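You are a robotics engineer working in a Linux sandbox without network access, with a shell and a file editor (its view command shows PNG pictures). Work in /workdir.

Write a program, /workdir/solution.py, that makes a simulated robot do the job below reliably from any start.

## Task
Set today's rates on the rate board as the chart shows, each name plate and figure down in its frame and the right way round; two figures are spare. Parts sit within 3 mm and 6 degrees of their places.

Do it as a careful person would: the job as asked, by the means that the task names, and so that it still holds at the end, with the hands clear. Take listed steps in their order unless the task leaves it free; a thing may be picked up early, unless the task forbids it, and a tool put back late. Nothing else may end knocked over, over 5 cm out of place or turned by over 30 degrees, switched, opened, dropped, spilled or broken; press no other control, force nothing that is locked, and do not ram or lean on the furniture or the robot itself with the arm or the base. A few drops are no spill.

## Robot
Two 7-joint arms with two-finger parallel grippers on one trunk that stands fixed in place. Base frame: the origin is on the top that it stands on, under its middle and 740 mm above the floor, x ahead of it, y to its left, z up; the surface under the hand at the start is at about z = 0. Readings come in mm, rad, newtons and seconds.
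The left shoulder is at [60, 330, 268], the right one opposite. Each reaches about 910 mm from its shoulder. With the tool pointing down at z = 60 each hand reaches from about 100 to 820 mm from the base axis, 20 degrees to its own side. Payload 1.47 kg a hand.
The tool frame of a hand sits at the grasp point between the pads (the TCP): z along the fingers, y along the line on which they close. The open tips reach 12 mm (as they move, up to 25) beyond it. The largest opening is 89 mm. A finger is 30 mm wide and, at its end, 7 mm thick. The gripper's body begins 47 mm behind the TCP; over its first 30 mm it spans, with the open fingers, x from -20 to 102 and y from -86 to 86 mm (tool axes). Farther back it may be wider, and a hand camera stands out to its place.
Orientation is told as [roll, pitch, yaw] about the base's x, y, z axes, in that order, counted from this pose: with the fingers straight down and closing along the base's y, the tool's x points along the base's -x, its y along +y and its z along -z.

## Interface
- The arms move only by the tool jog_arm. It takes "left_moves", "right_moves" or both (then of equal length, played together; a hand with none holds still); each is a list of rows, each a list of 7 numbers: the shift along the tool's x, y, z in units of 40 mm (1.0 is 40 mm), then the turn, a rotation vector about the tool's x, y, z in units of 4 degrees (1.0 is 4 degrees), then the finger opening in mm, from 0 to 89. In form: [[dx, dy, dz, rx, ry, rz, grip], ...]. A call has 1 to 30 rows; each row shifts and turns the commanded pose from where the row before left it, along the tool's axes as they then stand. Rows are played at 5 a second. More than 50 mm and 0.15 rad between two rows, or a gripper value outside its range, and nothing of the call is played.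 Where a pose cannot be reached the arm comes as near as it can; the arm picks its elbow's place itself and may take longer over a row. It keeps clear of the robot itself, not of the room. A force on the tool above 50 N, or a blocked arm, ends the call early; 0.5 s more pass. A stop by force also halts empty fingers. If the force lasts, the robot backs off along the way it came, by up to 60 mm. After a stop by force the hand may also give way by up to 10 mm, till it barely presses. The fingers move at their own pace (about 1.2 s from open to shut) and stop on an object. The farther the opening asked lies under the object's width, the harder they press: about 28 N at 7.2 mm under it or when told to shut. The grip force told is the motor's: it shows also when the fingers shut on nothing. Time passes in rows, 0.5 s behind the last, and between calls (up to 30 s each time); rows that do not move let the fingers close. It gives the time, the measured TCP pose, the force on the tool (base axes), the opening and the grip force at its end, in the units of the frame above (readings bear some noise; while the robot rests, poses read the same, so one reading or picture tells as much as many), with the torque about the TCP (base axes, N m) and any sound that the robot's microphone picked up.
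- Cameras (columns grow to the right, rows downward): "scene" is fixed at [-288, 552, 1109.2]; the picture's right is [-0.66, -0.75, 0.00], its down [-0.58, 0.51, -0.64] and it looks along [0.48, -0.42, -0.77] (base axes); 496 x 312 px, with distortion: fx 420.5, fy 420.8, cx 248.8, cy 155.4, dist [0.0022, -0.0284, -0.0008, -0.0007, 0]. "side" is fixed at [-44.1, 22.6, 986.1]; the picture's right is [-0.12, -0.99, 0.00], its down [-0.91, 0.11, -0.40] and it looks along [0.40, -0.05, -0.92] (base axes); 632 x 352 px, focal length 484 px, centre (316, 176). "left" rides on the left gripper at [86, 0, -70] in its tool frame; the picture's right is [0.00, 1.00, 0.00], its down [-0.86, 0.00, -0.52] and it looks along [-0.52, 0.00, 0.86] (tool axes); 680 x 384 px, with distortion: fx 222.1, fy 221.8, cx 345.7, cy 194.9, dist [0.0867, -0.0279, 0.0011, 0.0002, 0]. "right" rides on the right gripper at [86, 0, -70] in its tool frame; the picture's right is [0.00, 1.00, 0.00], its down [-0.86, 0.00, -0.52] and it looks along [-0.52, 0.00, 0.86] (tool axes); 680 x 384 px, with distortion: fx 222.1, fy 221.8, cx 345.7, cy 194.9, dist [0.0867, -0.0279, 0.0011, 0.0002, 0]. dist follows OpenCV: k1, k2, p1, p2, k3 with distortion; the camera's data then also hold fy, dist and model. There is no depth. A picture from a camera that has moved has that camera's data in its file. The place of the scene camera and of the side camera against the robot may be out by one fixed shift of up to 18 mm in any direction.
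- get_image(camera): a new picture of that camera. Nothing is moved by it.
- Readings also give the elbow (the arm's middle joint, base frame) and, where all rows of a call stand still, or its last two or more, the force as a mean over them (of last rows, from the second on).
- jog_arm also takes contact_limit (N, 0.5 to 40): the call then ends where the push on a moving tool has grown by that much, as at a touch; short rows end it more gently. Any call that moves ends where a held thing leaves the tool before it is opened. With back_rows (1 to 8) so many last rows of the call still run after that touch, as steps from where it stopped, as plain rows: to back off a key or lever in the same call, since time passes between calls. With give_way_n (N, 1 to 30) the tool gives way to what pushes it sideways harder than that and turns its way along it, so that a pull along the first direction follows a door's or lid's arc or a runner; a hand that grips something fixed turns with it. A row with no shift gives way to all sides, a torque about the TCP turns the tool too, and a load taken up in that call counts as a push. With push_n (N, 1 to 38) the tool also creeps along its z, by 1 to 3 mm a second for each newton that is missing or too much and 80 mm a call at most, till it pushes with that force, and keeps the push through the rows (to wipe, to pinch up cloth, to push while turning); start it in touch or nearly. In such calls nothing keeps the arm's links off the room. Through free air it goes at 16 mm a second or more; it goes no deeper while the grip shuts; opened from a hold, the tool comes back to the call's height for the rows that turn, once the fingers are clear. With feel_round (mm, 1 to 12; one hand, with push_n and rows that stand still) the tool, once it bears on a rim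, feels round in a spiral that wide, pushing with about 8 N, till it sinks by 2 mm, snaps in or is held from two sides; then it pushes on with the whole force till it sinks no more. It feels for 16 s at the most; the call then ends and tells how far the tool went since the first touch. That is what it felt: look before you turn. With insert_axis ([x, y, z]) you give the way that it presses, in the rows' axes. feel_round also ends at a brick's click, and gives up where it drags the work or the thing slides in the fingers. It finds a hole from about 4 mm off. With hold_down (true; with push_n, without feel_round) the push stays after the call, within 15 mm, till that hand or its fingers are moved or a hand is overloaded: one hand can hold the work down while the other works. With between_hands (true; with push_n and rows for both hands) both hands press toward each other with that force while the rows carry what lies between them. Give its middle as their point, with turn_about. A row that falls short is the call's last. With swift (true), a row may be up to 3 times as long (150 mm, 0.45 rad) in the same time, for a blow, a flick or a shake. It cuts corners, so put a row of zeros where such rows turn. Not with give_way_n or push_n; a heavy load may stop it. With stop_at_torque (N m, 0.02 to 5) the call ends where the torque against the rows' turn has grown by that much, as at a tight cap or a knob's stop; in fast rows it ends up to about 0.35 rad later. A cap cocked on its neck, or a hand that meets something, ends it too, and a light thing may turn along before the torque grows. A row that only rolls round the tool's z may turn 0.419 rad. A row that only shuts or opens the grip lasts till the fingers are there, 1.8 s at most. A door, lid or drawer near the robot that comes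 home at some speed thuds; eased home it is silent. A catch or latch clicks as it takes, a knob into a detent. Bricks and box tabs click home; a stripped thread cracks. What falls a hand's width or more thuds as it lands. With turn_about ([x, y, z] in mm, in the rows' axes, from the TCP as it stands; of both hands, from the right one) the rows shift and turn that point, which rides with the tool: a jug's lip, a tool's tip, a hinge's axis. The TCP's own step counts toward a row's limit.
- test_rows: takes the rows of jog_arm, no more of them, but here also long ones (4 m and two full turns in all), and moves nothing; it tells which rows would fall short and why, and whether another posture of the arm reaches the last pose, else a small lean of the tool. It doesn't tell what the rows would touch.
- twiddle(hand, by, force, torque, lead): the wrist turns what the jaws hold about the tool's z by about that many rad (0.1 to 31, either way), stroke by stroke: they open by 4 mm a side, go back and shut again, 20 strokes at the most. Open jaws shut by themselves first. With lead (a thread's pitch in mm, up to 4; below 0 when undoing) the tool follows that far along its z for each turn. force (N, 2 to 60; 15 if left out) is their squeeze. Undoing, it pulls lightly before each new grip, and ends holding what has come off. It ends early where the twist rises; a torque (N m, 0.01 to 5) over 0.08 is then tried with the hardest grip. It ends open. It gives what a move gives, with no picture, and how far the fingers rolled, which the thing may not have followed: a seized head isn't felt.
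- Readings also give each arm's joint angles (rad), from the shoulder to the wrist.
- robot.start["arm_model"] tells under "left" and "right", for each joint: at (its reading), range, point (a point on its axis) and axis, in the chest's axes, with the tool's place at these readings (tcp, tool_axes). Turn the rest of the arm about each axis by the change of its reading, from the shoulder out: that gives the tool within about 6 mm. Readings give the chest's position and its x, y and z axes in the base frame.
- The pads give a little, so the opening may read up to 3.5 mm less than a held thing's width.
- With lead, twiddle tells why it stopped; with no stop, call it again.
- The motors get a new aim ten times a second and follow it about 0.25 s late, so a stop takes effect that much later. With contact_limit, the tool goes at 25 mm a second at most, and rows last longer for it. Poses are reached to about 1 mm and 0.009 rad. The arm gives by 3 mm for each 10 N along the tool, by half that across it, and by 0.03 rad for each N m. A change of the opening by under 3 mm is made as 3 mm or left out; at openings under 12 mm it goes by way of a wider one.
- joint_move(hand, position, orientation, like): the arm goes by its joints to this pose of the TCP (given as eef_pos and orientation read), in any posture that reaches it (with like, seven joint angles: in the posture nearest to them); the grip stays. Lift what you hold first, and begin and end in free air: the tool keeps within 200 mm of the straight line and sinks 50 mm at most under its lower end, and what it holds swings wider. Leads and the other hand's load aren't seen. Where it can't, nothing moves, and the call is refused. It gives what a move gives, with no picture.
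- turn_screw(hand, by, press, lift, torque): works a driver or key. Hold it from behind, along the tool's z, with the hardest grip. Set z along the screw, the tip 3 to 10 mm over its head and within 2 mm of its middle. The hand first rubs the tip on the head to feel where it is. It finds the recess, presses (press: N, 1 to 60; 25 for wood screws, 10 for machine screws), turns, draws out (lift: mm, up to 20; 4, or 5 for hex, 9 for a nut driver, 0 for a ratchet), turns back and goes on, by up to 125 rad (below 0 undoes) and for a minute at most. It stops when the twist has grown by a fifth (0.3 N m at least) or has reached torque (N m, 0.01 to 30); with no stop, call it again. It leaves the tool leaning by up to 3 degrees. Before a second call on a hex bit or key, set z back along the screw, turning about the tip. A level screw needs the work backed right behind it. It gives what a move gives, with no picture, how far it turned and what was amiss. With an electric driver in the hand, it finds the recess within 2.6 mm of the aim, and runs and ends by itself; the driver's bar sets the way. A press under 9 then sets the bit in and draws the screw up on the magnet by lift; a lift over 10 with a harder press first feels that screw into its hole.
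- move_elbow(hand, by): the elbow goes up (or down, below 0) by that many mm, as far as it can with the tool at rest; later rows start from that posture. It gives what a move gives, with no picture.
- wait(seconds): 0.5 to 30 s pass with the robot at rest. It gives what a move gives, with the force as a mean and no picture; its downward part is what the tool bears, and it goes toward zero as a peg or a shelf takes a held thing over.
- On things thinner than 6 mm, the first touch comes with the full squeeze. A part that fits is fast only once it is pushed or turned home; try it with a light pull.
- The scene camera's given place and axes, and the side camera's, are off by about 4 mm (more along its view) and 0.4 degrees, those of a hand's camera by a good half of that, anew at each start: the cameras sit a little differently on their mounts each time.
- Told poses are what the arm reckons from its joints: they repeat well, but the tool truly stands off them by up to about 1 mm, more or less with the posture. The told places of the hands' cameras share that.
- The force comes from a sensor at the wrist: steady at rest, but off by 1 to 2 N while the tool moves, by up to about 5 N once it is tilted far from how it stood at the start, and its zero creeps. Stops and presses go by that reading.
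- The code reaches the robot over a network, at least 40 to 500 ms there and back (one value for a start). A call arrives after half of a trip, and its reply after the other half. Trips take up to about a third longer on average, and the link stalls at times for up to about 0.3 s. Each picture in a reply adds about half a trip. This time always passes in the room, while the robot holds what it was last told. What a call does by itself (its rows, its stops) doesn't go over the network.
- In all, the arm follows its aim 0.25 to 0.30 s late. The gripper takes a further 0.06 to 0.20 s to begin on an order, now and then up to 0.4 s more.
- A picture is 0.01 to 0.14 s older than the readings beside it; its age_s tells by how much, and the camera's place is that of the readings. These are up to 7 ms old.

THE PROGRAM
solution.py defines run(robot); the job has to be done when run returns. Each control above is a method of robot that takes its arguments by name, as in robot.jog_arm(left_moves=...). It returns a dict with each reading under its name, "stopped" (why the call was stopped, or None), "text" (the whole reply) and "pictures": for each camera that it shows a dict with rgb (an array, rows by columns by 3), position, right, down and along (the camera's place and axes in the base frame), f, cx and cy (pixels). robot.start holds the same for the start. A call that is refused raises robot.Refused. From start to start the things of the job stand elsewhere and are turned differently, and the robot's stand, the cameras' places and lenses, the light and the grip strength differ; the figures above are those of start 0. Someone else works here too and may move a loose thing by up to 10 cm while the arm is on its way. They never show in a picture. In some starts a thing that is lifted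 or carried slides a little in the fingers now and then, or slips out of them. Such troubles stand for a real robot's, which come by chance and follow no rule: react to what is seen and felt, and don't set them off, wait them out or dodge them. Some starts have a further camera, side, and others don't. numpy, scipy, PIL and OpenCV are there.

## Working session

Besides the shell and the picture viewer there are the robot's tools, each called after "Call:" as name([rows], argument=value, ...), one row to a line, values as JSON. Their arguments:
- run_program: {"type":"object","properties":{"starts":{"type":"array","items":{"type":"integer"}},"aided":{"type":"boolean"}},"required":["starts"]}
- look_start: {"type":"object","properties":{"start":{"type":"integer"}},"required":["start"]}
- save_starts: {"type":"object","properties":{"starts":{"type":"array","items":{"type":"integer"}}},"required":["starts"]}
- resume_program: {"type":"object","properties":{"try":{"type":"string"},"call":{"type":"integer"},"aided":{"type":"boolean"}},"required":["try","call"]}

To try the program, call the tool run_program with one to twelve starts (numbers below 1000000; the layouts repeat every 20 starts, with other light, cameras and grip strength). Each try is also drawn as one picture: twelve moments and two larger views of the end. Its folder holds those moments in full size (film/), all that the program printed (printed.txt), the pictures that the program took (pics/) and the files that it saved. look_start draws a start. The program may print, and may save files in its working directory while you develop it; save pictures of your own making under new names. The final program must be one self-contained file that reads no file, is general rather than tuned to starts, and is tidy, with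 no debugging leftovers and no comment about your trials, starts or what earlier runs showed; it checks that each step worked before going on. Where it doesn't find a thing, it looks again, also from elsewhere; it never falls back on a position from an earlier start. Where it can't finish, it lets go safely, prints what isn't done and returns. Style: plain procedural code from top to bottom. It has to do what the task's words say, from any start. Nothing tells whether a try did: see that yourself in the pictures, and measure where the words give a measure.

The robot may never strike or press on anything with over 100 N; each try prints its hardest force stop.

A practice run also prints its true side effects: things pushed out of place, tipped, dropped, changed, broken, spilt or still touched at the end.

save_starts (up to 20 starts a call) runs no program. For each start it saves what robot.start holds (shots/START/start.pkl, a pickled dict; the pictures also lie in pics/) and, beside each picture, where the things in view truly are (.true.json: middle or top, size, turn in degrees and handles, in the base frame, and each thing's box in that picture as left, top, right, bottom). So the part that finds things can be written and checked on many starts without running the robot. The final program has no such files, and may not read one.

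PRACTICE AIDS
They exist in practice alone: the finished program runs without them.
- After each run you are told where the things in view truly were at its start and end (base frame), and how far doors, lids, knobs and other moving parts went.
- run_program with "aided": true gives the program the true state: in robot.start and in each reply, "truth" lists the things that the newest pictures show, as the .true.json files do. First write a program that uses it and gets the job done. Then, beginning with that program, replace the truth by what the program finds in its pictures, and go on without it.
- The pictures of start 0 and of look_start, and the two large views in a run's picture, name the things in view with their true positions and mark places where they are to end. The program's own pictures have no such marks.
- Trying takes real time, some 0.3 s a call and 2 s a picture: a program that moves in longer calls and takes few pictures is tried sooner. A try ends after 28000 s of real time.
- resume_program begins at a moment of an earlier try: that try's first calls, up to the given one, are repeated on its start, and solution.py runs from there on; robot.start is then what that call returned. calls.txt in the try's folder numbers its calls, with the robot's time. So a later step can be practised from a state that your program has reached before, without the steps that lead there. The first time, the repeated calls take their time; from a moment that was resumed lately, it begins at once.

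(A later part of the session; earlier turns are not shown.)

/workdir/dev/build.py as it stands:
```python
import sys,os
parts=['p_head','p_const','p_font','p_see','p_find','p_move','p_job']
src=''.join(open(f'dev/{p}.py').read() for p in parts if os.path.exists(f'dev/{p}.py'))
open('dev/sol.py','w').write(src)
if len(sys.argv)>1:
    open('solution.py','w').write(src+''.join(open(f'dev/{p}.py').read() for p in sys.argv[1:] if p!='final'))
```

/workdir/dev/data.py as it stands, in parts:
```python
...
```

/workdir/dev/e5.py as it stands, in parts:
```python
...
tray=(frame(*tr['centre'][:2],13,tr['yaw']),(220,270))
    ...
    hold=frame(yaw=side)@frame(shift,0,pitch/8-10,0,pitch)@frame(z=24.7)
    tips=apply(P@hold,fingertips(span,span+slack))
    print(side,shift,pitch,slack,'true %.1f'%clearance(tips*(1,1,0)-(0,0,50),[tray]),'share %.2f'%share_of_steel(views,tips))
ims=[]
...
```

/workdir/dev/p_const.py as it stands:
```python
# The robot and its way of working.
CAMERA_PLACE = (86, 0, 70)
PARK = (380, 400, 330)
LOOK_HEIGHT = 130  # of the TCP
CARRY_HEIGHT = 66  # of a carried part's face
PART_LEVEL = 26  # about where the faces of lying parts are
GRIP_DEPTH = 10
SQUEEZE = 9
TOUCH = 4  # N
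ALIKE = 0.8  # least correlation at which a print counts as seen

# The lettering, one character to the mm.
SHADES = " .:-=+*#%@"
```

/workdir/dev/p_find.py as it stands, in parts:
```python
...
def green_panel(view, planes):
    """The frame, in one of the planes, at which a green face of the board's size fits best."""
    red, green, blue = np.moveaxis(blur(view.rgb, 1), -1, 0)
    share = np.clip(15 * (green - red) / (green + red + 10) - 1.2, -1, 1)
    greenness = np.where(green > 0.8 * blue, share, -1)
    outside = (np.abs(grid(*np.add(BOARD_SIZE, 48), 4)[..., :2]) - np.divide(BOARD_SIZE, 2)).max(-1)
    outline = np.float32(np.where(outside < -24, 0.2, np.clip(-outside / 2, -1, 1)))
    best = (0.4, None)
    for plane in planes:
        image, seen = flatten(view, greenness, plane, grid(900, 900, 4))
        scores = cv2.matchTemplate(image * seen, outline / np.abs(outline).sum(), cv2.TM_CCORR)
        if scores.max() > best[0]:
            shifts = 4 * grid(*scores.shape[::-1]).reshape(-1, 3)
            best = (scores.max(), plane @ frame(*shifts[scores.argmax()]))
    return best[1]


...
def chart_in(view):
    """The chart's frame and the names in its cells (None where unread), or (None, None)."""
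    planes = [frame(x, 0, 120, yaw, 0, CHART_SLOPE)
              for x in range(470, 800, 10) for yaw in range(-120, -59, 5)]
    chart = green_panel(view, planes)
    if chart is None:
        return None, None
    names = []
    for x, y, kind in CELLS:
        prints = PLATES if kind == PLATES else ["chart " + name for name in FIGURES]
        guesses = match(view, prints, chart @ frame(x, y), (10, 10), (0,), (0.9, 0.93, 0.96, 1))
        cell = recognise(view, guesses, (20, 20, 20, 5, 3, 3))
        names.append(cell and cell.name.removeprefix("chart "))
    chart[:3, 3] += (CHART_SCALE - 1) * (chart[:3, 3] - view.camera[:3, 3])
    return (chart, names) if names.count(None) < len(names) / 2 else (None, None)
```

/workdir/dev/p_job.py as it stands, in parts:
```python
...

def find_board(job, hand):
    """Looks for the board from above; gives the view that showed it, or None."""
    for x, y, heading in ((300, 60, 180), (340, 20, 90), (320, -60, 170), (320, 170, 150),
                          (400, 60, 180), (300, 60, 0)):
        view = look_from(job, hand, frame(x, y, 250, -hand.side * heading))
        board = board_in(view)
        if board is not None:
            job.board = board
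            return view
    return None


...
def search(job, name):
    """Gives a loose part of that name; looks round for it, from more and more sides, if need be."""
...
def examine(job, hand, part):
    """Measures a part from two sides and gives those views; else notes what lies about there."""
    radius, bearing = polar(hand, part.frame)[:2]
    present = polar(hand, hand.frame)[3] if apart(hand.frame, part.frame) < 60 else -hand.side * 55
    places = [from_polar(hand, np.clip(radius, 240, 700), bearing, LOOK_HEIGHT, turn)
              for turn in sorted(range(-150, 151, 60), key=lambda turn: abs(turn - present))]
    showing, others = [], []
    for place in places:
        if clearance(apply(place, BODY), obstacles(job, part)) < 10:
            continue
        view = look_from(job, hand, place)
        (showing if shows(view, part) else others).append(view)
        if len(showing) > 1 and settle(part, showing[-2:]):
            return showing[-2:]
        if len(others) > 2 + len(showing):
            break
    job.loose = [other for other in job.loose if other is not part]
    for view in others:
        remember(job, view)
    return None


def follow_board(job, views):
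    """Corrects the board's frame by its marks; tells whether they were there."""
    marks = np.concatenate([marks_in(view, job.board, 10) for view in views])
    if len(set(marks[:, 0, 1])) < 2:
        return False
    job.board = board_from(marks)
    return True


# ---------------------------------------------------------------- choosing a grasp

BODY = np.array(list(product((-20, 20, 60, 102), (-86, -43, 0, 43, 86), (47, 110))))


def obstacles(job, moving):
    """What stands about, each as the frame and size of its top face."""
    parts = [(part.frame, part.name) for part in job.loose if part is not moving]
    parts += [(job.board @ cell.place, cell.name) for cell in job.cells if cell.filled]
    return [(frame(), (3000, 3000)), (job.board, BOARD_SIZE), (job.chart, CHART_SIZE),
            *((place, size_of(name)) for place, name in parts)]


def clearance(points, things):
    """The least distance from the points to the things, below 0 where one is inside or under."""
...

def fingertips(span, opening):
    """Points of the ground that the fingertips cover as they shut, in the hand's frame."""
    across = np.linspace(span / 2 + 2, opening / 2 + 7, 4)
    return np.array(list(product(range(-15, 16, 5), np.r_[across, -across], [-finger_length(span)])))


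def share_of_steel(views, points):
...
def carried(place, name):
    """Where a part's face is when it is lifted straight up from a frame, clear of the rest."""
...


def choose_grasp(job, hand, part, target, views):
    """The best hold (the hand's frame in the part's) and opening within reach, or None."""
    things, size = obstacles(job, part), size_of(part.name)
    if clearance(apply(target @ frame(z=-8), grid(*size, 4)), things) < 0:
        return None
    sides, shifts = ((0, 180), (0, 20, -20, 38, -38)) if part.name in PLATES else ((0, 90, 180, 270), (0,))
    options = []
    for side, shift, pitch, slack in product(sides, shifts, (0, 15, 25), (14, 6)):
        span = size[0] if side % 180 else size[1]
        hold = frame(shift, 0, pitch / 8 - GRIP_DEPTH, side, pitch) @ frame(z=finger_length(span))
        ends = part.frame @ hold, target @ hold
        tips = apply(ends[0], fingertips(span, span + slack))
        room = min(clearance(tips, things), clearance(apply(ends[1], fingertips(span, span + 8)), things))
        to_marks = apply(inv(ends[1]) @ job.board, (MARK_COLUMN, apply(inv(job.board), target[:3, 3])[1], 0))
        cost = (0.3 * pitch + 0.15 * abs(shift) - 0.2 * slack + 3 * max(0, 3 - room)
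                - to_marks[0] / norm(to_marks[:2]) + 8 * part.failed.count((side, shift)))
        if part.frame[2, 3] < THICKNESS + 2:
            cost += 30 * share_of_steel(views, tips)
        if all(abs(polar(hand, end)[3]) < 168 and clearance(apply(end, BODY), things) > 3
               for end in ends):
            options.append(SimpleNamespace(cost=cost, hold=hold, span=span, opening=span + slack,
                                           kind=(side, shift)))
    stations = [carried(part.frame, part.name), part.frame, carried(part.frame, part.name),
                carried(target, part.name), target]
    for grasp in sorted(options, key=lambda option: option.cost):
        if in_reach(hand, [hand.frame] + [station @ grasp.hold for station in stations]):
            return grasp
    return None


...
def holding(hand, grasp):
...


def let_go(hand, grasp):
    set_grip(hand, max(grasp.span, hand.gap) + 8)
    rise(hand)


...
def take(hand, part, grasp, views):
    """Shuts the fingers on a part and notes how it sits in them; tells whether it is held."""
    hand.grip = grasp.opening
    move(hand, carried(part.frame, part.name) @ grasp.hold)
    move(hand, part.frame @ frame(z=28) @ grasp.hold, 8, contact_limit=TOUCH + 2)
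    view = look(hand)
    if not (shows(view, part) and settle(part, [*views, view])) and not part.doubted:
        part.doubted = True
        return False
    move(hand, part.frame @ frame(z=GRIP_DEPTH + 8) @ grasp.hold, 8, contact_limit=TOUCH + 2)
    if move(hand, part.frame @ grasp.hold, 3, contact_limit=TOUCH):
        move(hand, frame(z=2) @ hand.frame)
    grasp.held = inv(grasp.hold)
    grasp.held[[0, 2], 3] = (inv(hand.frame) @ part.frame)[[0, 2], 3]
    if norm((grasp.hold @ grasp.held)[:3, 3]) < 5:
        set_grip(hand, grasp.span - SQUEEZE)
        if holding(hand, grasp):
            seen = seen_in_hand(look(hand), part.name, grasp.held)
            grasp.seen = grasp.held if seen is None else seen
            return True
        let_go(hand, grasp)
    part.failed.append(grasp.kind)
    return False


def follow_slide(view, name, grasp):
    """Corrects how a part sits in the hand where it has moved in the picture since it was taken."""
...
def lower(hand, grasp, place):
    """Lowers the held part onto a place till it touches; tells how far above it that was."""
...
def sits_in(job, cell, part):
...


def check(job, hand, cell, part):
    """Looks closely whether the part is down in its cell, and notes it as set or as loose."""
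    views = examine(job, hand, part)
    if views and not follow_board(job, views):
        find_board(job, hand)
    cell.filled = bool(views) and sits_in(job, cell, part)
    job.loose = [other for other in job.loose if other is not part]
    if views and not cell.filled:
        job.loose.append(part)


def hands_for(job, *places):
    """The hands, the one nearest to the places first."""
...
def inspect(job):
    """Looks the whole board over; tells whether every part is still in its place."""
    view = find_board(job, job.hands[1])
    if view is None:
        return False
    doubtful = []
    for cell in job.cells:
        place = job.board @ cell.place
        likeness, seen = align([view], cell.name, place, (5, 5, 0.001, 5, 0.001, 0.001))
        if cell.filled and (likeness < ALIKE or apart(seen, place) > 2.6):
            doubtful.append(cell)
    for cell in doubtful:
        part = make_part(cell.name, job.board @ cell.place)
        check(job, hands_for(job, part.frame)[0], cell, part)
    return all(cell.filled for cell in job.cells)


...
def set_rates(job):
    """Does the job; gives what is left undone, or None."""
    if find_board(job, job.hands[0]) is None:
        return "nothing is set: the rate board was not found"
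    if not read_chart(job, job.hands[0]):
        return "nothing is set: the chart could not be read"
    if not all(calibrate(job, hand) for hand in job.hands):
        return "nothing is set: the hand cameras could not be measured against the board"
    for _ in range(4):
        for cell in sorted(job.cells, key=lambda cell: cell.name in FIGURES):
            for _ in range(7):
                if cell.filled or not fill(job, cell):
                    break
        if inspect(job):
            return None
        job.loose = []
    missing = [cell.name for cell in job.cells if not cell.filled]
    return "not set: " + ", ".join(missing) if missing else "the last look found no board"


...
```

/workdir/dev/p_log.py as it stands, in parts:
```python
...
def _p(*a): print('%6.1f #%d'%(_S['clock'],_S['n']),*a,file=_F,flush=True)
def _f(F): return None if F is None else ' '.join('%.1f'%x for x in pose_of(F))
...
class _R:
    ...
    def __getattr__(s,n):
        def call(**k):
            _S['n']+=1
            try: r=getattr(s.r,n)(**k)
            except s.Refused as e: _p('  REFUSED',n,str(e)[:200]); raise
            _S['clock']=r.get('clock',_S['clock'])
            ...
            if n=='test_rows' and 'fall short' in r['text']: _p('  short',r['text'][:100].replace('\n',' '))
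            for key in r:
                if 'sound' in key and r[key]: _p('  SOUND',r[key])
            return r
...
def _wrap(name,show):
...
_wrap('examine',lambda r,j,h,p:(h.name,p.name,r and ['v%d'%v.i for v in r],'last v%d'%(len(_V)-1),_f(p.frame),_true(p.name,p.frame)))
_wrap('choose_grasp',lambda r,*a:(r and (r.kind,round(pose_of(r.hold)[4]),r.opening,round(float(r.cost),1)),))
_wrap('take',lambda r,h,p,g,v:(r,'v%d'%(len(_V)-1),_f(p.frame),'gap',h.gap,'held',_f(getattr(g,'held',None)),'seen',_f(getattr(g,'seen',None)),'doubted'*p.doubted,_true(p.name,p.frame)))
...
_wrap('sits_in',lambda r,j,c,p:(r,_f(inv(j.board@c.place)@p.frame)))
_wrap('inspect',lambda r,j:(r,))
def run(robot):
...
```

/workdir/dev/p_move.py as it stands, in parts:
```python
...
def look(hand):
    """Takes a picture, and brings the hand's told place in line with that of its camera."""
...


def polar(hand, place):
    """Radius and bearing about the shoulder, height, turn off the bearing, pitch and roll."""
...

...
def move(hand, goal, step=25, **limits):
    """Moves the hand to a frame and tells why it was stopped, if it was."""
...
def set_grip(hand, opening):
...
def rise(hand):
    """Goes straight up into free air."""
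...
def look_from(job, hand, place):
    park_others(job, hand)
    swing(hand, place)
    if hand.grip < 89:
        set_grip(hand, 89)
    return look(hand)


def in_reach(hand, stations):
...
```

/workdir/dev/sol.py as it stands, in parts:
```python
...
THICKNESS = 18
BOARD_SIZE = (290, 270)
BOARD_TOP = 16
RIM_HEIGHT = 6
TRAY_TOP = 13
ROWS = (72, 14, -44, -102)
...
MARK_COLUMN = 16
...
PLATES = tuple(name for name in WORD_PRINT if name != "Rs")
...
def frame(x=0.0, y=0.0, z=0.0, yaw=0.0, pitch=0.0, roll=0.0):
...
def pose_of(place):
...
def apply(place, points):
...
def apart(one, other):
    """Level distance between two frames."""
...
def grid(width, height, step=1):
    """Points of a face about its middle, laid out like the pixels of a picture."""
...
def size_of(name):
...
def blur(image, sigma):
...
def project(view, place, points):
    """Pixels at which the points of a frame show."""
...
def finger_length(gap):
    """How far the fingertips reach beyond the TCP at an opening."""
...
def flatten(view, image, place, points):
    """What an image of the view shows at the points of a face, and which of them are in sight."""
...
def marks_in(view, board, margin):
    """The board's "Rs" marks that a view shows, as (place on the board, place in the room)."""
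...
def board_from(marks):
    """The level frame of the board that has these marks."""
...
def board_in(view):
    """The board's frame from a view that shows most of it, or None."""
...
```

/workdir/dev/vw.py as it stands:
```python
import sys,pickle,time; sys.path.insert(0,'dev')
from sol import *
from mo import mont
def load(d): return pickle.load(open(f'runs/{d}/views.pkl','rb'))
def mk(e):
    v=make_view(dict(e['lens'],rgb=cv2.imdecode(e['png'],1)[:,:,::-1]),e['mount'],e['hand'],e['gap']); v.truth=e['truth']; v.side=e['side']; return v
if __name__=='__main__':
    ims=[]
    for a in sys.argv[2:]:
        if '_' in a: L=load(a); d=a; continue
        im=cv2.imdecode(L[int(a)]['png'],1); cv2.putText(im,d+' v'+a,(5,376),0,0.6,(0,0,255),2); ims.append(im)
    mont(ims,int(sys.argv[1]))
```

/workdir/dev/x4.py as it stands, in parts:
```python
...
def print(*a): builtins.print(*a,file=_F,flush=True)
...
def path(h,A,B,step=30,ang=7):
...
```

View /workdir/dev/m.png

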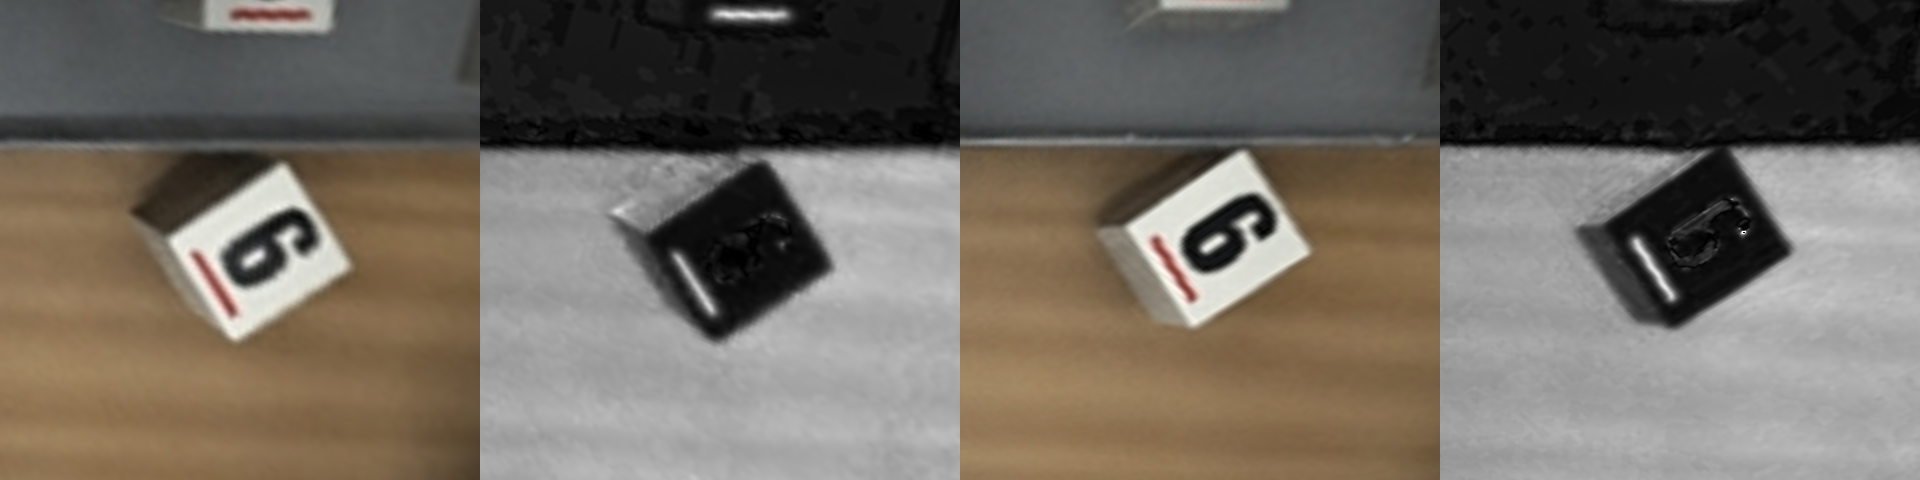

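```bash
cd /workdir && cp dev/p_job.py dev/p_job_v1.bak && python3 - <<'E'
import re
p='dev/p_job.py'; s=open(p).read()
def sub(old,new,cnt=1):
    global s
    assert s.count(old)>=1,old
    s=s.replace(old,new,cnt)
def func(name,new):
    global s
    m=re.search(r'^def %s\(.*?(?=^def |^# -----|\Z)'%name,s,re.S|re.M); assert m,name
    s=s[:m.start()]+new.strip('\n')+'\n\n\n'+s[m.end():]

func('follow_board','''
def follow_board(job, views):
    """Corrects the board's frame by its marks; tells whether the views showed them."""
    marks = np.concatenate([marks_in(view, job.board, 10) for view in views])
    if len(set(marks[:, 0, 1])) < 2:
        return False
    job.board = board_from(marks)
    return True


def sight_board(job, hand):
    """Measures the board from upright above its marks, also where it has been moved."""
    heading = pose_of(hand.frame)[3]
    for _ in range(2):
        x, y = apply(job.board, (MARK_COLUMN, np.mean(ROWS), 0))[:2]
        view = look_from(job, hand, frame(x, y, LOOK_HEIGHT, heading) @ frame(-50))
        if follow_board(job, [view]):
            return True
        if not find_board(job, hand):
            break
    return False
''')
func('find_board','''
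def find_board(job, hand):
    """Looks for the board from high above; tells whether it was found."""
    for x, y, heading in ((280, 60, 180), (320, 20, 90), (300, -60, 170), (300, 170, 150),
                          (400, 60, 180), (300, 60, 0)):
        board = board_in(look_from(job, hand, frame(x, y, 250, -hand.side * heading)))
        if board is not None:
            job.board = board
            return True
    return False
''')
func('fingertips','''
def fingertips(span, opening):
    """Points of the ground that the fingertips cover as they shut, in the hand's frame."""
    across = np.linspace(span / 2 + 2, opening / 2 + 8, 4)
    return np.array([*product(range(-16, 17, 4), np.r_[across, -across], [-finger_length(span)])])
''')
func('share_of_steel','''
def share_of_steel(views, part, points):
    """The share of the points about a part on the table that lie over a grey tray."""
    level = (points * (1, 1, 0) + (0, 0, TRAY_TOP - 2))[None]
    width, height = np.divide(size_of(part.name), 2) + 1.5
    corners = [*product((-width, width), (-height, height), (0, -THICKNESS))]
    steel = False
    for view in views:
        painted = view.rgb.copy()
        outline = cv2.convexHull(project(view, part.frame, corners))
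        cv2.fillConvexPoly(painted, np.int32(outline.round()), (255, 0, 0))
        colour, seen = flatten(view, painted, frame(), level)
        steel |= np.ptp(colour, axis=-1) < 0.25 * colour.max(-1) * seen
    return steel.mean()
''')
func('choose_grasp','''
def make_grasp(name, side, shift, pitch, slack):
    """A way to hold a part; its hold is the hand's frame in the part's."""
    span = size_of(name)[0 if side % 180 else 1]
    tips = frame(yaw=side) @ frame(shift, 0, pitch / 8 - GRIP_DEPTH, 0, pitch)
    return SimpleNamespace(kind=np.array([side, shift, pitch, slack]), span=span,
                           opening=span + slack, hold=tips @ frame(z=finger_length(span)),
                           held=None, seen=None)


def cost_of(job, hand, part, target, views, grasp):
    """How awkward a grasp is for taking a part and setting it down; infinite where it collides."""
    things, (_, shift, pitch, slack) = obstacles(job, part), grasp.kind
    cost = 0.3 * pitch + 0.15 * abs(shift + pitch / 5) - 0.2 * slack
    cost += 4 * sum(np.sum(grasp.kind == kind) for kind in part.failed)
    for end, opening in ((part.frame, grasp.opening), (target, grasp.span + RELEASE)):
        place = end @ grasp.hold
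        if abs(polar(hand, place)[3]) > 168 or clearance(apply(place, BODY), things) < 3:
            return np.inf
        cost += 3 * max(0, 2 - clearance(apply(place, fingertips(grasp.span, opening)), things))
        cost += 0.3 * max(0, FOLDED - apart(hand.shoulder, place @ frame(z=WRIST)))
    if part.frame[2, 3] < THICKNESS + 2:
        tips = apply(part.frame @ grasp.hold, fingertips(grasp.span, grasp.opening))
        cost += 30 * np.sqrt(share_of_steel(views, part, tips))
    mark = job.board @ frame(MARK_COLUMN, (inv(job.board) @ target)[1, 3])
    to_mark = (inv(target @ grasp.hold) @ mark)[:2, 3]
    return cost - to_mark[0] / norm(to_mark)


def choose_grasp(job, hand, part, target, views):
    """The best grasp with which the hand can bring a part to a target, or None."""
    size = size_of(part.name)
    if clearance(apply(target @ frame(z=-8), grid(*size, 4)), obstacles(job, part)) < 0:
        return None
    sides = (0, 180) if part.name in PLATES else (0, 90, 180, 270)
    shifts = (0, 20, -20, 38, -38) if part.name in PLATES else (0, 7, -7)
    grasps = [make_grasp(part.name, *kind) for kind in product(sides, shifts, (0, 15, 25), (14, 6))]
    costs = [cost_of(job, hand, part, target, views, grasp) for grasp in grasps]
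    stations = [carried(part.frame, part.name), part.frame, carried(part.frame, part.name),
                carried(target, part.name), target]
    for cost, grasp in sorted(zip(costs, grasps), key=lambda option: option[0]):
        if cost < np.inf and in_reach(hand, [hand.frame, *stations @ grasp.hold]):
            return grasp
    return None
''')
func('let_go','''
def back_off(hand):
    rise(hand)
    set_grip(hand, WIDE_OPEN)


def let_go(hand, grasp):
    set_grip(hand, max(grasp.span, hand.gap) + RELEASE)
    back_off(hand)
''')
sub('''        part.doubted = True
        return False
''','''        part.doubted = True
        back_off(hand)
        return False
''')
sub('''        let_go(hand, grasp)
    part.failed.append(grasp.kind)
''','''    let_go(hand, grasp)
    part.failed.append(grasp.kind)
''')
func('set_in','''
def hover(job, hand, part, grasp, cell):
    """Brings the held part over its cell and measures both; tells whether that went well."""
    for sighted in (False, True):
        if holding(hand, grasp):
            move(hand, carried(job.board @ cell.place, part.name) @ inv(grasp.held))
        if not holding(hand, grasp):
            break
        view = look(hand)
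        follow_slide(view, part.name, grasp)
        if follow_board(job, [view]) or sighted:
            return True
        if not sight_board(job, hand):
            break
    return False


def set_in(job, hand, part, grasp, cell):
    """Carries the held part to its cell and lets it go there, or else back where it lay."""
    move(hand, carried(part.frame, part.name) @ grasp.hold, 15)
    for nudge in (0, -1.5, 1.5):
        height = np.inf
        if hover(job, hand, part, grasp, cell):
            height = lower(hand, grasp, frame(*nudge * hand.frame[:2, 0]) @ job.board @ cell.place)
        if height < RIM_HEIGHT - 2.5 or height == np.inf:
            break
    if holding(hand, grasp) and height > RIM_HEIGHT + 4:
        move(hand, frame(z=25) @ hand.frame)
        move(hand, carried(part.frame, part.name) @ inv(grasp.held))
        lower(hand, grasp, part.frame)
    part.frame = hand.frame @ grasp.held
    part.frame[2, 3] = min(part.frame[2, 3], BOARD_TOP + THICKNESS)
    let_go(hand, grasp)
''')
func('check','''
def check(job, hand, cell, part):
    """Looks closely at a part and notes whether it is down in the cell; gives the views or None."""
    views = examine(job, hand, part)
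    cell.filled = (views is not None and apart(part.frame, job.board @ cell.place) < 15
                   and (follow_board(job, views) or sight_board(job, hand))
                   and sits_in(job, cell, part))
    job.loose = [other for other in job.loose if other is not part]
    if views and not cell.filled:
        job.loose.append(part)
    return views
''')
sub('''        views = examine(job, hand, part)
        if views is None:
            return True
        if apart(part.frame, job.board @ cell.place) < 10 and follow_board(job, views) \\
                and sits_in(job, cell, part):
            check(job, hand, cell, part)
            return True
''','''        views = check(job, hand, cell, part)
        if views is None or cell.filled:
            return True
''')
sub('''    view = find_board(job, job.hands[1])
    if view is None:
        return False
''','''    hand = job.hands[1]
    if not sight_board(job, hand):
        return False
    view = look_from(job, hand, job.board @ frame(0, -30, 210, -90))
''')
sub("if find_board(job, job.hands[0]) is None:","if not find_board(job, job.hands[0]):")
sub('''    present = polar(hand, hand.frame)[3] if apart(hand.frame, part.frame) < 60 else -hand.side * 55
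''','''    present = polar(hand, hand.frame)[3] if apart(hand.frame, part.frame) < 60 else -hand.side * 55
''')
open(p,'w').write(s)

p='dev/p_move.py'; s=open(p).read()
sub('''    if hand.grip < 89:
        set_grip(hand, 89)
''','')
sub('grip=89','grip=WIDE_OPEN')
open(p,'w').write(s)
p='dev/p_const.py'; s=open(p).read()
sub('PARK =','''WRIST = 247  # behind the TCP
FOLDED = 210  # the wrist's radius about the shoulder with the elbow fully bent
WIDE_OPEN = 89
PARK =''')
sub('TOUCH =','RELEASE = 8\nTOUCH =')
open(p,'w').write(s)
p='dev/p_log.py'; s=open(p).read()
sub("(r and (r.kind,round(pose_of(r.hold)[4]),r.opening,round(float(r.cost),1)),)","(r and (r.kind.tolist(),round(float(cost_of(*a,r)),1)),)")
sub("            for key in r:","            if 'out of reach' in r['text'] and n!='test_rows': _p('  UNREACHED',[l for l in r['text'].split('\\n') if 'out of reach' in l][0][50:220])\n            for key in r:")
sub("_wrap('inspect'","_wrap('sight_board',lambda r,j,h:(r,'v%d'%(len(_V)-1),_f(j.board)))\n_wrap('inspect'")
open(p,'w').write(s)
E
python3 dev/build.py && sed -i 's/share_of_steel(views,tips)/share_of_steel(views,make_part("6",P),tips)/' dev/e5.py && python3 dev/e5.py | head -14
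cat > dev/e6.py <<'E'
import sys; sys.path.insert(0,'dev')
from vw import *
for d in ('007_start2','007_start10'):
    L=load(d)
    for i,e in enumerate(L):
        if abs(e['hand'][2,3]-250)<3:
            v=mk(e)
            red, green, blue = np.moveaxis(blur(v.rgb, 1), -1, 0)
            share = np.clip(15 * (green - red) / (green + red + 10) - 1.2, -1, 1)
            greenness = np.where(green > 0.8 * blue, share, -1)
            outside = (np.abs(grid(*np.add(BOARD_SIZE, 48), 4)[..., :2]) - np.divide(BOARD_SIZE, 2)).max(-1)
            res=[]
            for band,inner in ((24,0.2),(12,0.1)):
                outline = np.float32(np.where(outside < -band, inner, np.where(outside>band,0,np.clip(-outside / 2, -1, 1))))
                best=(-1,None)
                for plane in [frame(350, 0, BOARD_TOP, yaw) for yaw in range(-132, -47, 3)]:
                    image, seen = flatten(v, greenness, plane, grid(900, 900, 4))
                    scores = cv2.matchTemplate(image * seen, outline / np.abs(outline).sum(), cv2.TM_CCORR)
                    if scores.max() > best[0]:
                        shifts = 4 * grid(*scores.shape[::-1]).reshape(-1, 3)
                        best = (scores.max(), plane @ frame(*shifts[scores.argmax()]))
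                res.append('%.2f %s'%(best[0],np.round(pose_of(best[1])[[0,1,3]])))
            print(d,i,np.round(pose_of(e['hand'])[[0,1,3]]),res)
E
python3 dev/e6.py
```

```text
{'name': 'figure tray', 'centre': [333.0, -215.0, 7.0], 'size': [220.0, 270.0, 13.0], 'yaw': -90.0, 'tilt': 0, 'foot_top_z': [0.0, 13.0]}
{'name': 'figure six tile', 'centre': [175.0, -216.0, 9.0], 'size': [30.0, 34.0, 18.0], 'yaw': -147.0, 'tilt': 0, 'foot_top_z': [0.0, 18.0]}
0 0 15 14 true -7.4 share 0.10
0 0 15 6 true -5.2 share 0.07
0 -7 15 14 true -13.3 share 0.22
0 -7 15 6 true -11.1 share 0.18
0 7 15 14 true -1.5 share 0.01
0 7 15 6 true 0.7 share 0.00
90 0 15 14 true -10.6 share 0.19
90 0 15 6 true -7.2 share 0.18
90 -7 15 14 true -6.8 share 0.11
90 -7 15 6 true -3.4 share 0.10
90 7 15 14 true -14.4 share 0.31
90 7 15 6 true -11.0 share 0.25
007_start2 0 [ 299.   60. -180.] ['0.56 [280.  28. -90.]', '0.60 [280.  28. -90.]']
007_start2 104 [ 301.   60. -180.] ['0.37 [603.  52. -81.]', '0.41 [280.  28. -90.]']
007_start2 105 [341.  19.  90.] ['0.25 [284.  32. -90.]', '0.28 [284.  32. -90.]']
007_start2 106 [321. -60. 170.] ['0.36 [602.  21. -99.]', '0.37 [280.  32. -90.]']
007_start2 107 [321. 170. 150.] ['0.35 [280.  32. -90.]', '0.44 [284.  28. -90.]']
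007_start2 108 [ 401.   60. -180.] ['0.31 [442.  33. -87.]', '0.33 [284.  32. -90.]']
007_start2 109 [300.  59.   0.] ['0.31 [284.  28. -90.]', '0.45 [284.  28. -90.]']
007_start2 110 [301.  60. 180.] ['0.37 [603.  52. -81.]', '0.41 [280.  28. -90.]']
007_start2 111 [341.  19.  90.] ['0.25 [284.  32. -90.]', '0.27 [284.  32. -90.]']
007_start2 112 [321. -60. 170.] ['0.35 [602.  21. -99.]', '0.38 [280.  32. -90.]']
007_start2 113 [321. 170. 150.] ['0.35 [280.  32. -90.]', '0.44 [284.  28. -90.]']
007_start2 114 [401.  59. 180.] ['0.31 [442.  33. -87.]', '0.32 [284.  28. -90.]']
007_start2 115 [300.  60.  -0.] ['0.31 [284.  28. -90.]', '0.46 [284.  28. -90.]']
007_start2 116 [ 301.   60. -180.] ['0.37 [603.  52. -81.]', '0.41 [280.  28. -90.]']
007_start2 117 [341.  20.  90.] ['0.25 [284.  32. -90.]', '0.28 [284.  32. -90.]']
007_start2 118 [321. -61. 170.] ['0.35 [608.  21. -96.]', '0.38 [280.  32. -90.]']
007_start2 119 [321. 168. 150.] ['0.35 [280.  32. -90.]', '0.44 [284.  28. -90.]']
007_start2 120 [ 401.   61. -180.] ['0.31 [442.  33. -87.]', '0.33 [280.  28. -90.]']
007_start2 121 [300.  60.   0.] ['0.31 [284.  28. -90.]', '0.45 [284.  28. -90.]']
007_start2 122 [301.  60. 180.] ['0.37 [603.  52. -81.]', '0.41 [280.  28. -90.]']
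007_start2 123 [341.  20.  90.] ['0.25 [284.  32. -90.]', '0.27 [284.  32. -90.]']
007_start2 124 [321. -60. 170.] ['0.35 [602.  21. -99.]', '0.38 [280.  32. -90.]']
007_start2 125 [321. 170. 150.] ['0.35 [284.  32. -90.]', '0.44 [284.  28. -90.]']
007_start2 126 [401.  60. 180.] ['0.31 [442.  33. -87.]', '0.32 [284.  28. -90.]']
007_start2 127 [300.  60.  -0.] ['0.31 [284.  28. -90.]', '0.45 [284.  28. -90.]']
007_start10 0 [ 300.   59. -180.] ['0.76 [336.  76. -90.]', '0.78 [336.  80. -90.]']
007_start10 114 [300.  61. 180.] ['0.43 [332.  80. -90.]', '0.53 [332.  84. -90.]']
```

```bash
cd /workdir && python3 - <<'E'
p='dev/p_find.py'; s=open(p).read()
s=s.replace("np.add(BOARD_SIZE, 48), 4)","np.add(BOARD_SIZE, 24), 4)").replace("np.where(outside < -24, 0.2,","np.where(outside < -12, 0.1,").replace("best = (0.4, None)","best = (0.2, None)")
open(p,'w').write(s)
E
python3 dev/build.py; grep -l chart_in dev/e*.py; cat dev/d2.py; cat $(grep -l chart_in dev/e*.py | head -1)
```

```text
dev/e4.py
import sys,time; sys.path.insert(0,'dev')
import data, pickle
from data import RUNS, mont
from sol import *
cv2.setNumThreads(1)
def views(d,cal=True):
    out=[]
    for p in (data.loadc if cal else data.load)(d):
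        H=np.eye(4); H[:3,:3]=p['tR']@np.diag([1,-1,-1]); H[:3,3]=p['tp']
        v=make_view(p,np.eye(4),H,p['gap']); v.name=p['name']; v.side=p['hand']; v.truth=p['truth']; yield v
NUM='zero one two three four five six seven eight nine'.split()
def tname(t):
    n=t['name']
    if n.endswith('tile'): return str(NUM.index(n.split()[1]))
    if n.endswith(' plate'): return n[:-6].title()
def tparts(truth):
    return [(tname(t),frame(*np.add(t['centre'],[0,0,9]),t['yaw']),t['tilt']) for t in truth if tname(t)]
from d2 import *
import sol,itertools
CAL=pickle.load(open('dev/cal.pkl','rb')); M={}
r1=lambda a,n=1:np.round(a,n).tolist()
for d in RUNS:
    V=list(itertools.islice(views(d,False),17))
    for v in V[:3]:
        t=time.time(); c,n=chart_in(v); print(d[9:],v.name,c is not None and r1(pose_of(c),0),n and ''.join((x or '?')[:3] for x in n),round(time.time()-t,1))
    B=board_in(V[2]); print('  board',r1(pose_of(B)),[board_in(v) is not None for v in V if v.name=='cal'])
    for h in('left','right'):
        S=[(v,marks_in(v,B,20)) for v in V if v.name=='cal' and v.side==h]
        m,b,e=fit_mount(S,B); M[d,h]=m,b; x=CAL[d,h]
        print('  ',[len(s[1]) for s in S],r1(pose_of(m),2),r1(x[[0,1,2,5,4,3]],2),r1(pose_of(b)[[0,1,3]]-x[6:9]*[1,1,0],2),r1(e[6:18].std()*.3,2),r1(e[18:].std()*.15,2))
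pickle.dump(M,open('dev/cal2.pkl','wb'))
```

```bash
cd /workdir && python3 dev/e4.py | grep -v '^   ' ; python3 dev/build.py p_log
```

```text
start0 chart [603.0, 29.0, 123.0, -90.0, -0.0, 60.0] Roa16Rat27Alo24Gat35 2.3
start0 chart2 [607.0, 32.0, 120.0, -90.0, -0.0, 60.0] Roa1?Rat27Alo24Gat35 2.3
start0 board False None 2.1
  board [332.9, 31.0, 16.0, -89.9, 0.0, 0.0] [True, True, True, True, True, True, True, True]
start1 chart [603.0, 79.0, 123.0, -90.0, -0.0, 60.0] Roa16Rat27Alo24Gat35 2.6
start1 chart2 [601.0, 76.0, 127.0, -90.0, -0.0, 60.0] Roa1?Rat27Alo24Gat35 2.5
start1 board [609.0, 79.0, 120.0, -90.0, -0.0, 60.0] ???Rat27Alo24Gat35 2.5
  board [332.8, 77.0, 16.0, -90.0, 0.0, 0.0] [True, True, True, True, True, True, True, True]
start10 chart [603.0, 79.0, 123.0, -90.0, -0.0, 60.0] Roa16Rat27Alo24Gat35 2.3
start10 chart2 [607.0, 80.0, 120.0, -90.0, -0.0, 60.0] Roa1?Rat27Alo24Gat35 2.1
start10 board False None 1.7
  board [333.9, 78.3, 16.0, -90.0, 0.0, 0.0] [True, True, True, True, True, True, True, True]
start13 chart [609.0, 79.0, 117.0, -90.0, -0.0, 60.0] Roa16Rat27Alo24Gat35 1.6
start13 chart2 [607.0, 76.0, 120.0, -90.0, -0.0, 60.0] Roa1?Rat27Alo24Gat35 1.6
start13 board False None 1.4
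  board [331.2, 78.4, 16.0, -90.0, 0.0, 0.0] [True, True, True, True, True, True, True, True]
start16 chart [603.0, 83.0, 123.0, -90.0, -0.0, 60.0] Roa16Rat27Alo24Gat35 2.2
start16 chart2 [599.0, 84.0, 123.0, -90.0, -0.0, 60.0] Roa10Rat27Alo24Gat35 2.0
start16 board [607.0, 83.0, 117.0, -90.0, -0.0, 60.0] ???Rat27Alo24Gat35 2.6
  board [336.9, 79.9, 16.0, -89.6, 0.0, 0.0] [True, True, True, True, True, True, True, True]
start4 chart [555.0, 129.0, 123.0, -90.0, -0.0, 60.0] Roa16Rat27Alo24Gat35 2.4
start4 chart2 [551.0, 128.0, 127.0, -90.0, -0.0, 60.0] Roa1?Rat27Alo24Gat35 2.5
start4 board False None 2.4
  board [284.5, 129.1, 16.0, -89.8, 0.0, 0.0] [True, True, True, True, True, True, True, True]
start7 chart [605.0, 79.0, 127.0, -90.0, -0.0, 60.0] Roa16Rat27Alo24Gat35 2.7
start7 chart2 [601.0, 80.0, 127.0, -90.0, -0.0, 60.0] Roa1?Rat27Alo24Gat35 2.5
start7 board [611.0, 79.0, 123.0, -90.0, -0.0, 60.0] ???Rat27Alo24Gat35 2.0
  board [335.9, 79.3, 16.0, -90.3, 0.0, 0.0] [True, True, True, True, True, True, True, True]
```

```bash
cd /workdir && python3 - <<'E'
p='dev/p_find.py'; s=open(p).read()
old='''        names.append(cell and cell.name.removeprefix("chart "))
'''
new='''        whole = cell and flatten(view, view.grey, cell.frame, grid(14, 24))[1].all()
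        names.append(cell.name.removeprefix("chart ") if whole else None)
'''
assert old in s
s=s.replace(old,new)
open(p,'w').write(s)
E
python3 dev/build.py p_log; python3 dev/e4.py | grep chart | cut -c1-100; grep -h chart_in runs/007*/out.txt
```

```text
start0 chart [603.0, 29.0, 123.0, -90.0, -0.0, 60.0] Roa16Rat27Alo24Gat35 1.7
start0 chart2 [607.0, 32.0, 120.0, -90.0, -0.0, 60.0] Roa1?Rat27Alo24Gat35 1.5
start1 chart [603.0, 79.0, 123.0, -90.0, -0.0, 60.0] Roa16Rat27Alo24Gat35 1.6
start1 chart2 [601.0, 76.0, 127.0, -90.0, -0.0, 60.0] Roa1?Rat27Alo24Gat35 1.6
start10 chart [603.0, 79.0, 123.0, -90.0, -0.0, 60.0] Roa16Rat27Alo24Gat35 1.7
start10 chart2 [607.0, 80.0, 120.0, -90.0, -0.0, 60.0] Roa1?Rat27Alo24Gat35 1.5
start13 chart [609.0, 79.0, 117.0, -90.0, -0.0, 60.0] Roa16Rat27Alo24Gat35 2.3
start13 chart2 [607.0, 76.0, 120.0, -90.0, -0.0, 60.0] Roa1?Rat27Alo24Gat35 1.7
start16 chart [603.0, 83.0, 123.0, -90.0, -0.0, 60.0] Roa16Rat27Alo24Gat35 1.5
start16 chart2 [599.0, 84.0, 123.0, -90.0, -0.0, 60.0] Roa1?Rat27Alo24Gat35 1.7
start4 chart [555.0, 129.0, 123.0, -90.0, -0.0, 60.0] Roa16Rat27Alo24Gat35 1.6
start4 chart2 [551.0, 128.0, 127.0, -90.0, -0.0, 60.0] Roa1?Rat27Alo24Gat35 1.8
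start7 chart [605.0, 79.0, 127.0, -90.0, -0.0, 60.0] Roa16Rat27Alo24Gat35 3.1
start7 chart2 [601.0, 80.0, 127.0, -90.0, -0.0, 60.0] Roa1?Rat27Alo24Gat35 3.0
   7.8 #5 chart_in v1 601.0 31.2 120.6 -90.0 -0.0 60.0 Roa16Rat27Alo24Gat35
  11.2 #7 chart_in v2 602.5 32.4 120.7 -90.0 -0.0 60.0 Roa16Rat27Alo24Gat35
   5.8 #5 chart_in v1 603.0 79.1 124.0 -90.0 -0.0 60.0 Roa16Rat27Alo24Gat35
   8.5 #7 chart_in v2 604.5 80.3 124.0 -90.0 -0.0 60.0 Roa16Rat27Alo24Gat35
   7.3 #5 chart_in v1 552.9 27.2 124.0 -90.0 -0.0 60.0 Roa16Rat27Alo24Gat35
  10.4 #7 chart_in v2 552.5 28.4 120.7 -90.0 -0.0 60.0 Roa16Rat27Alo24Gat35
```

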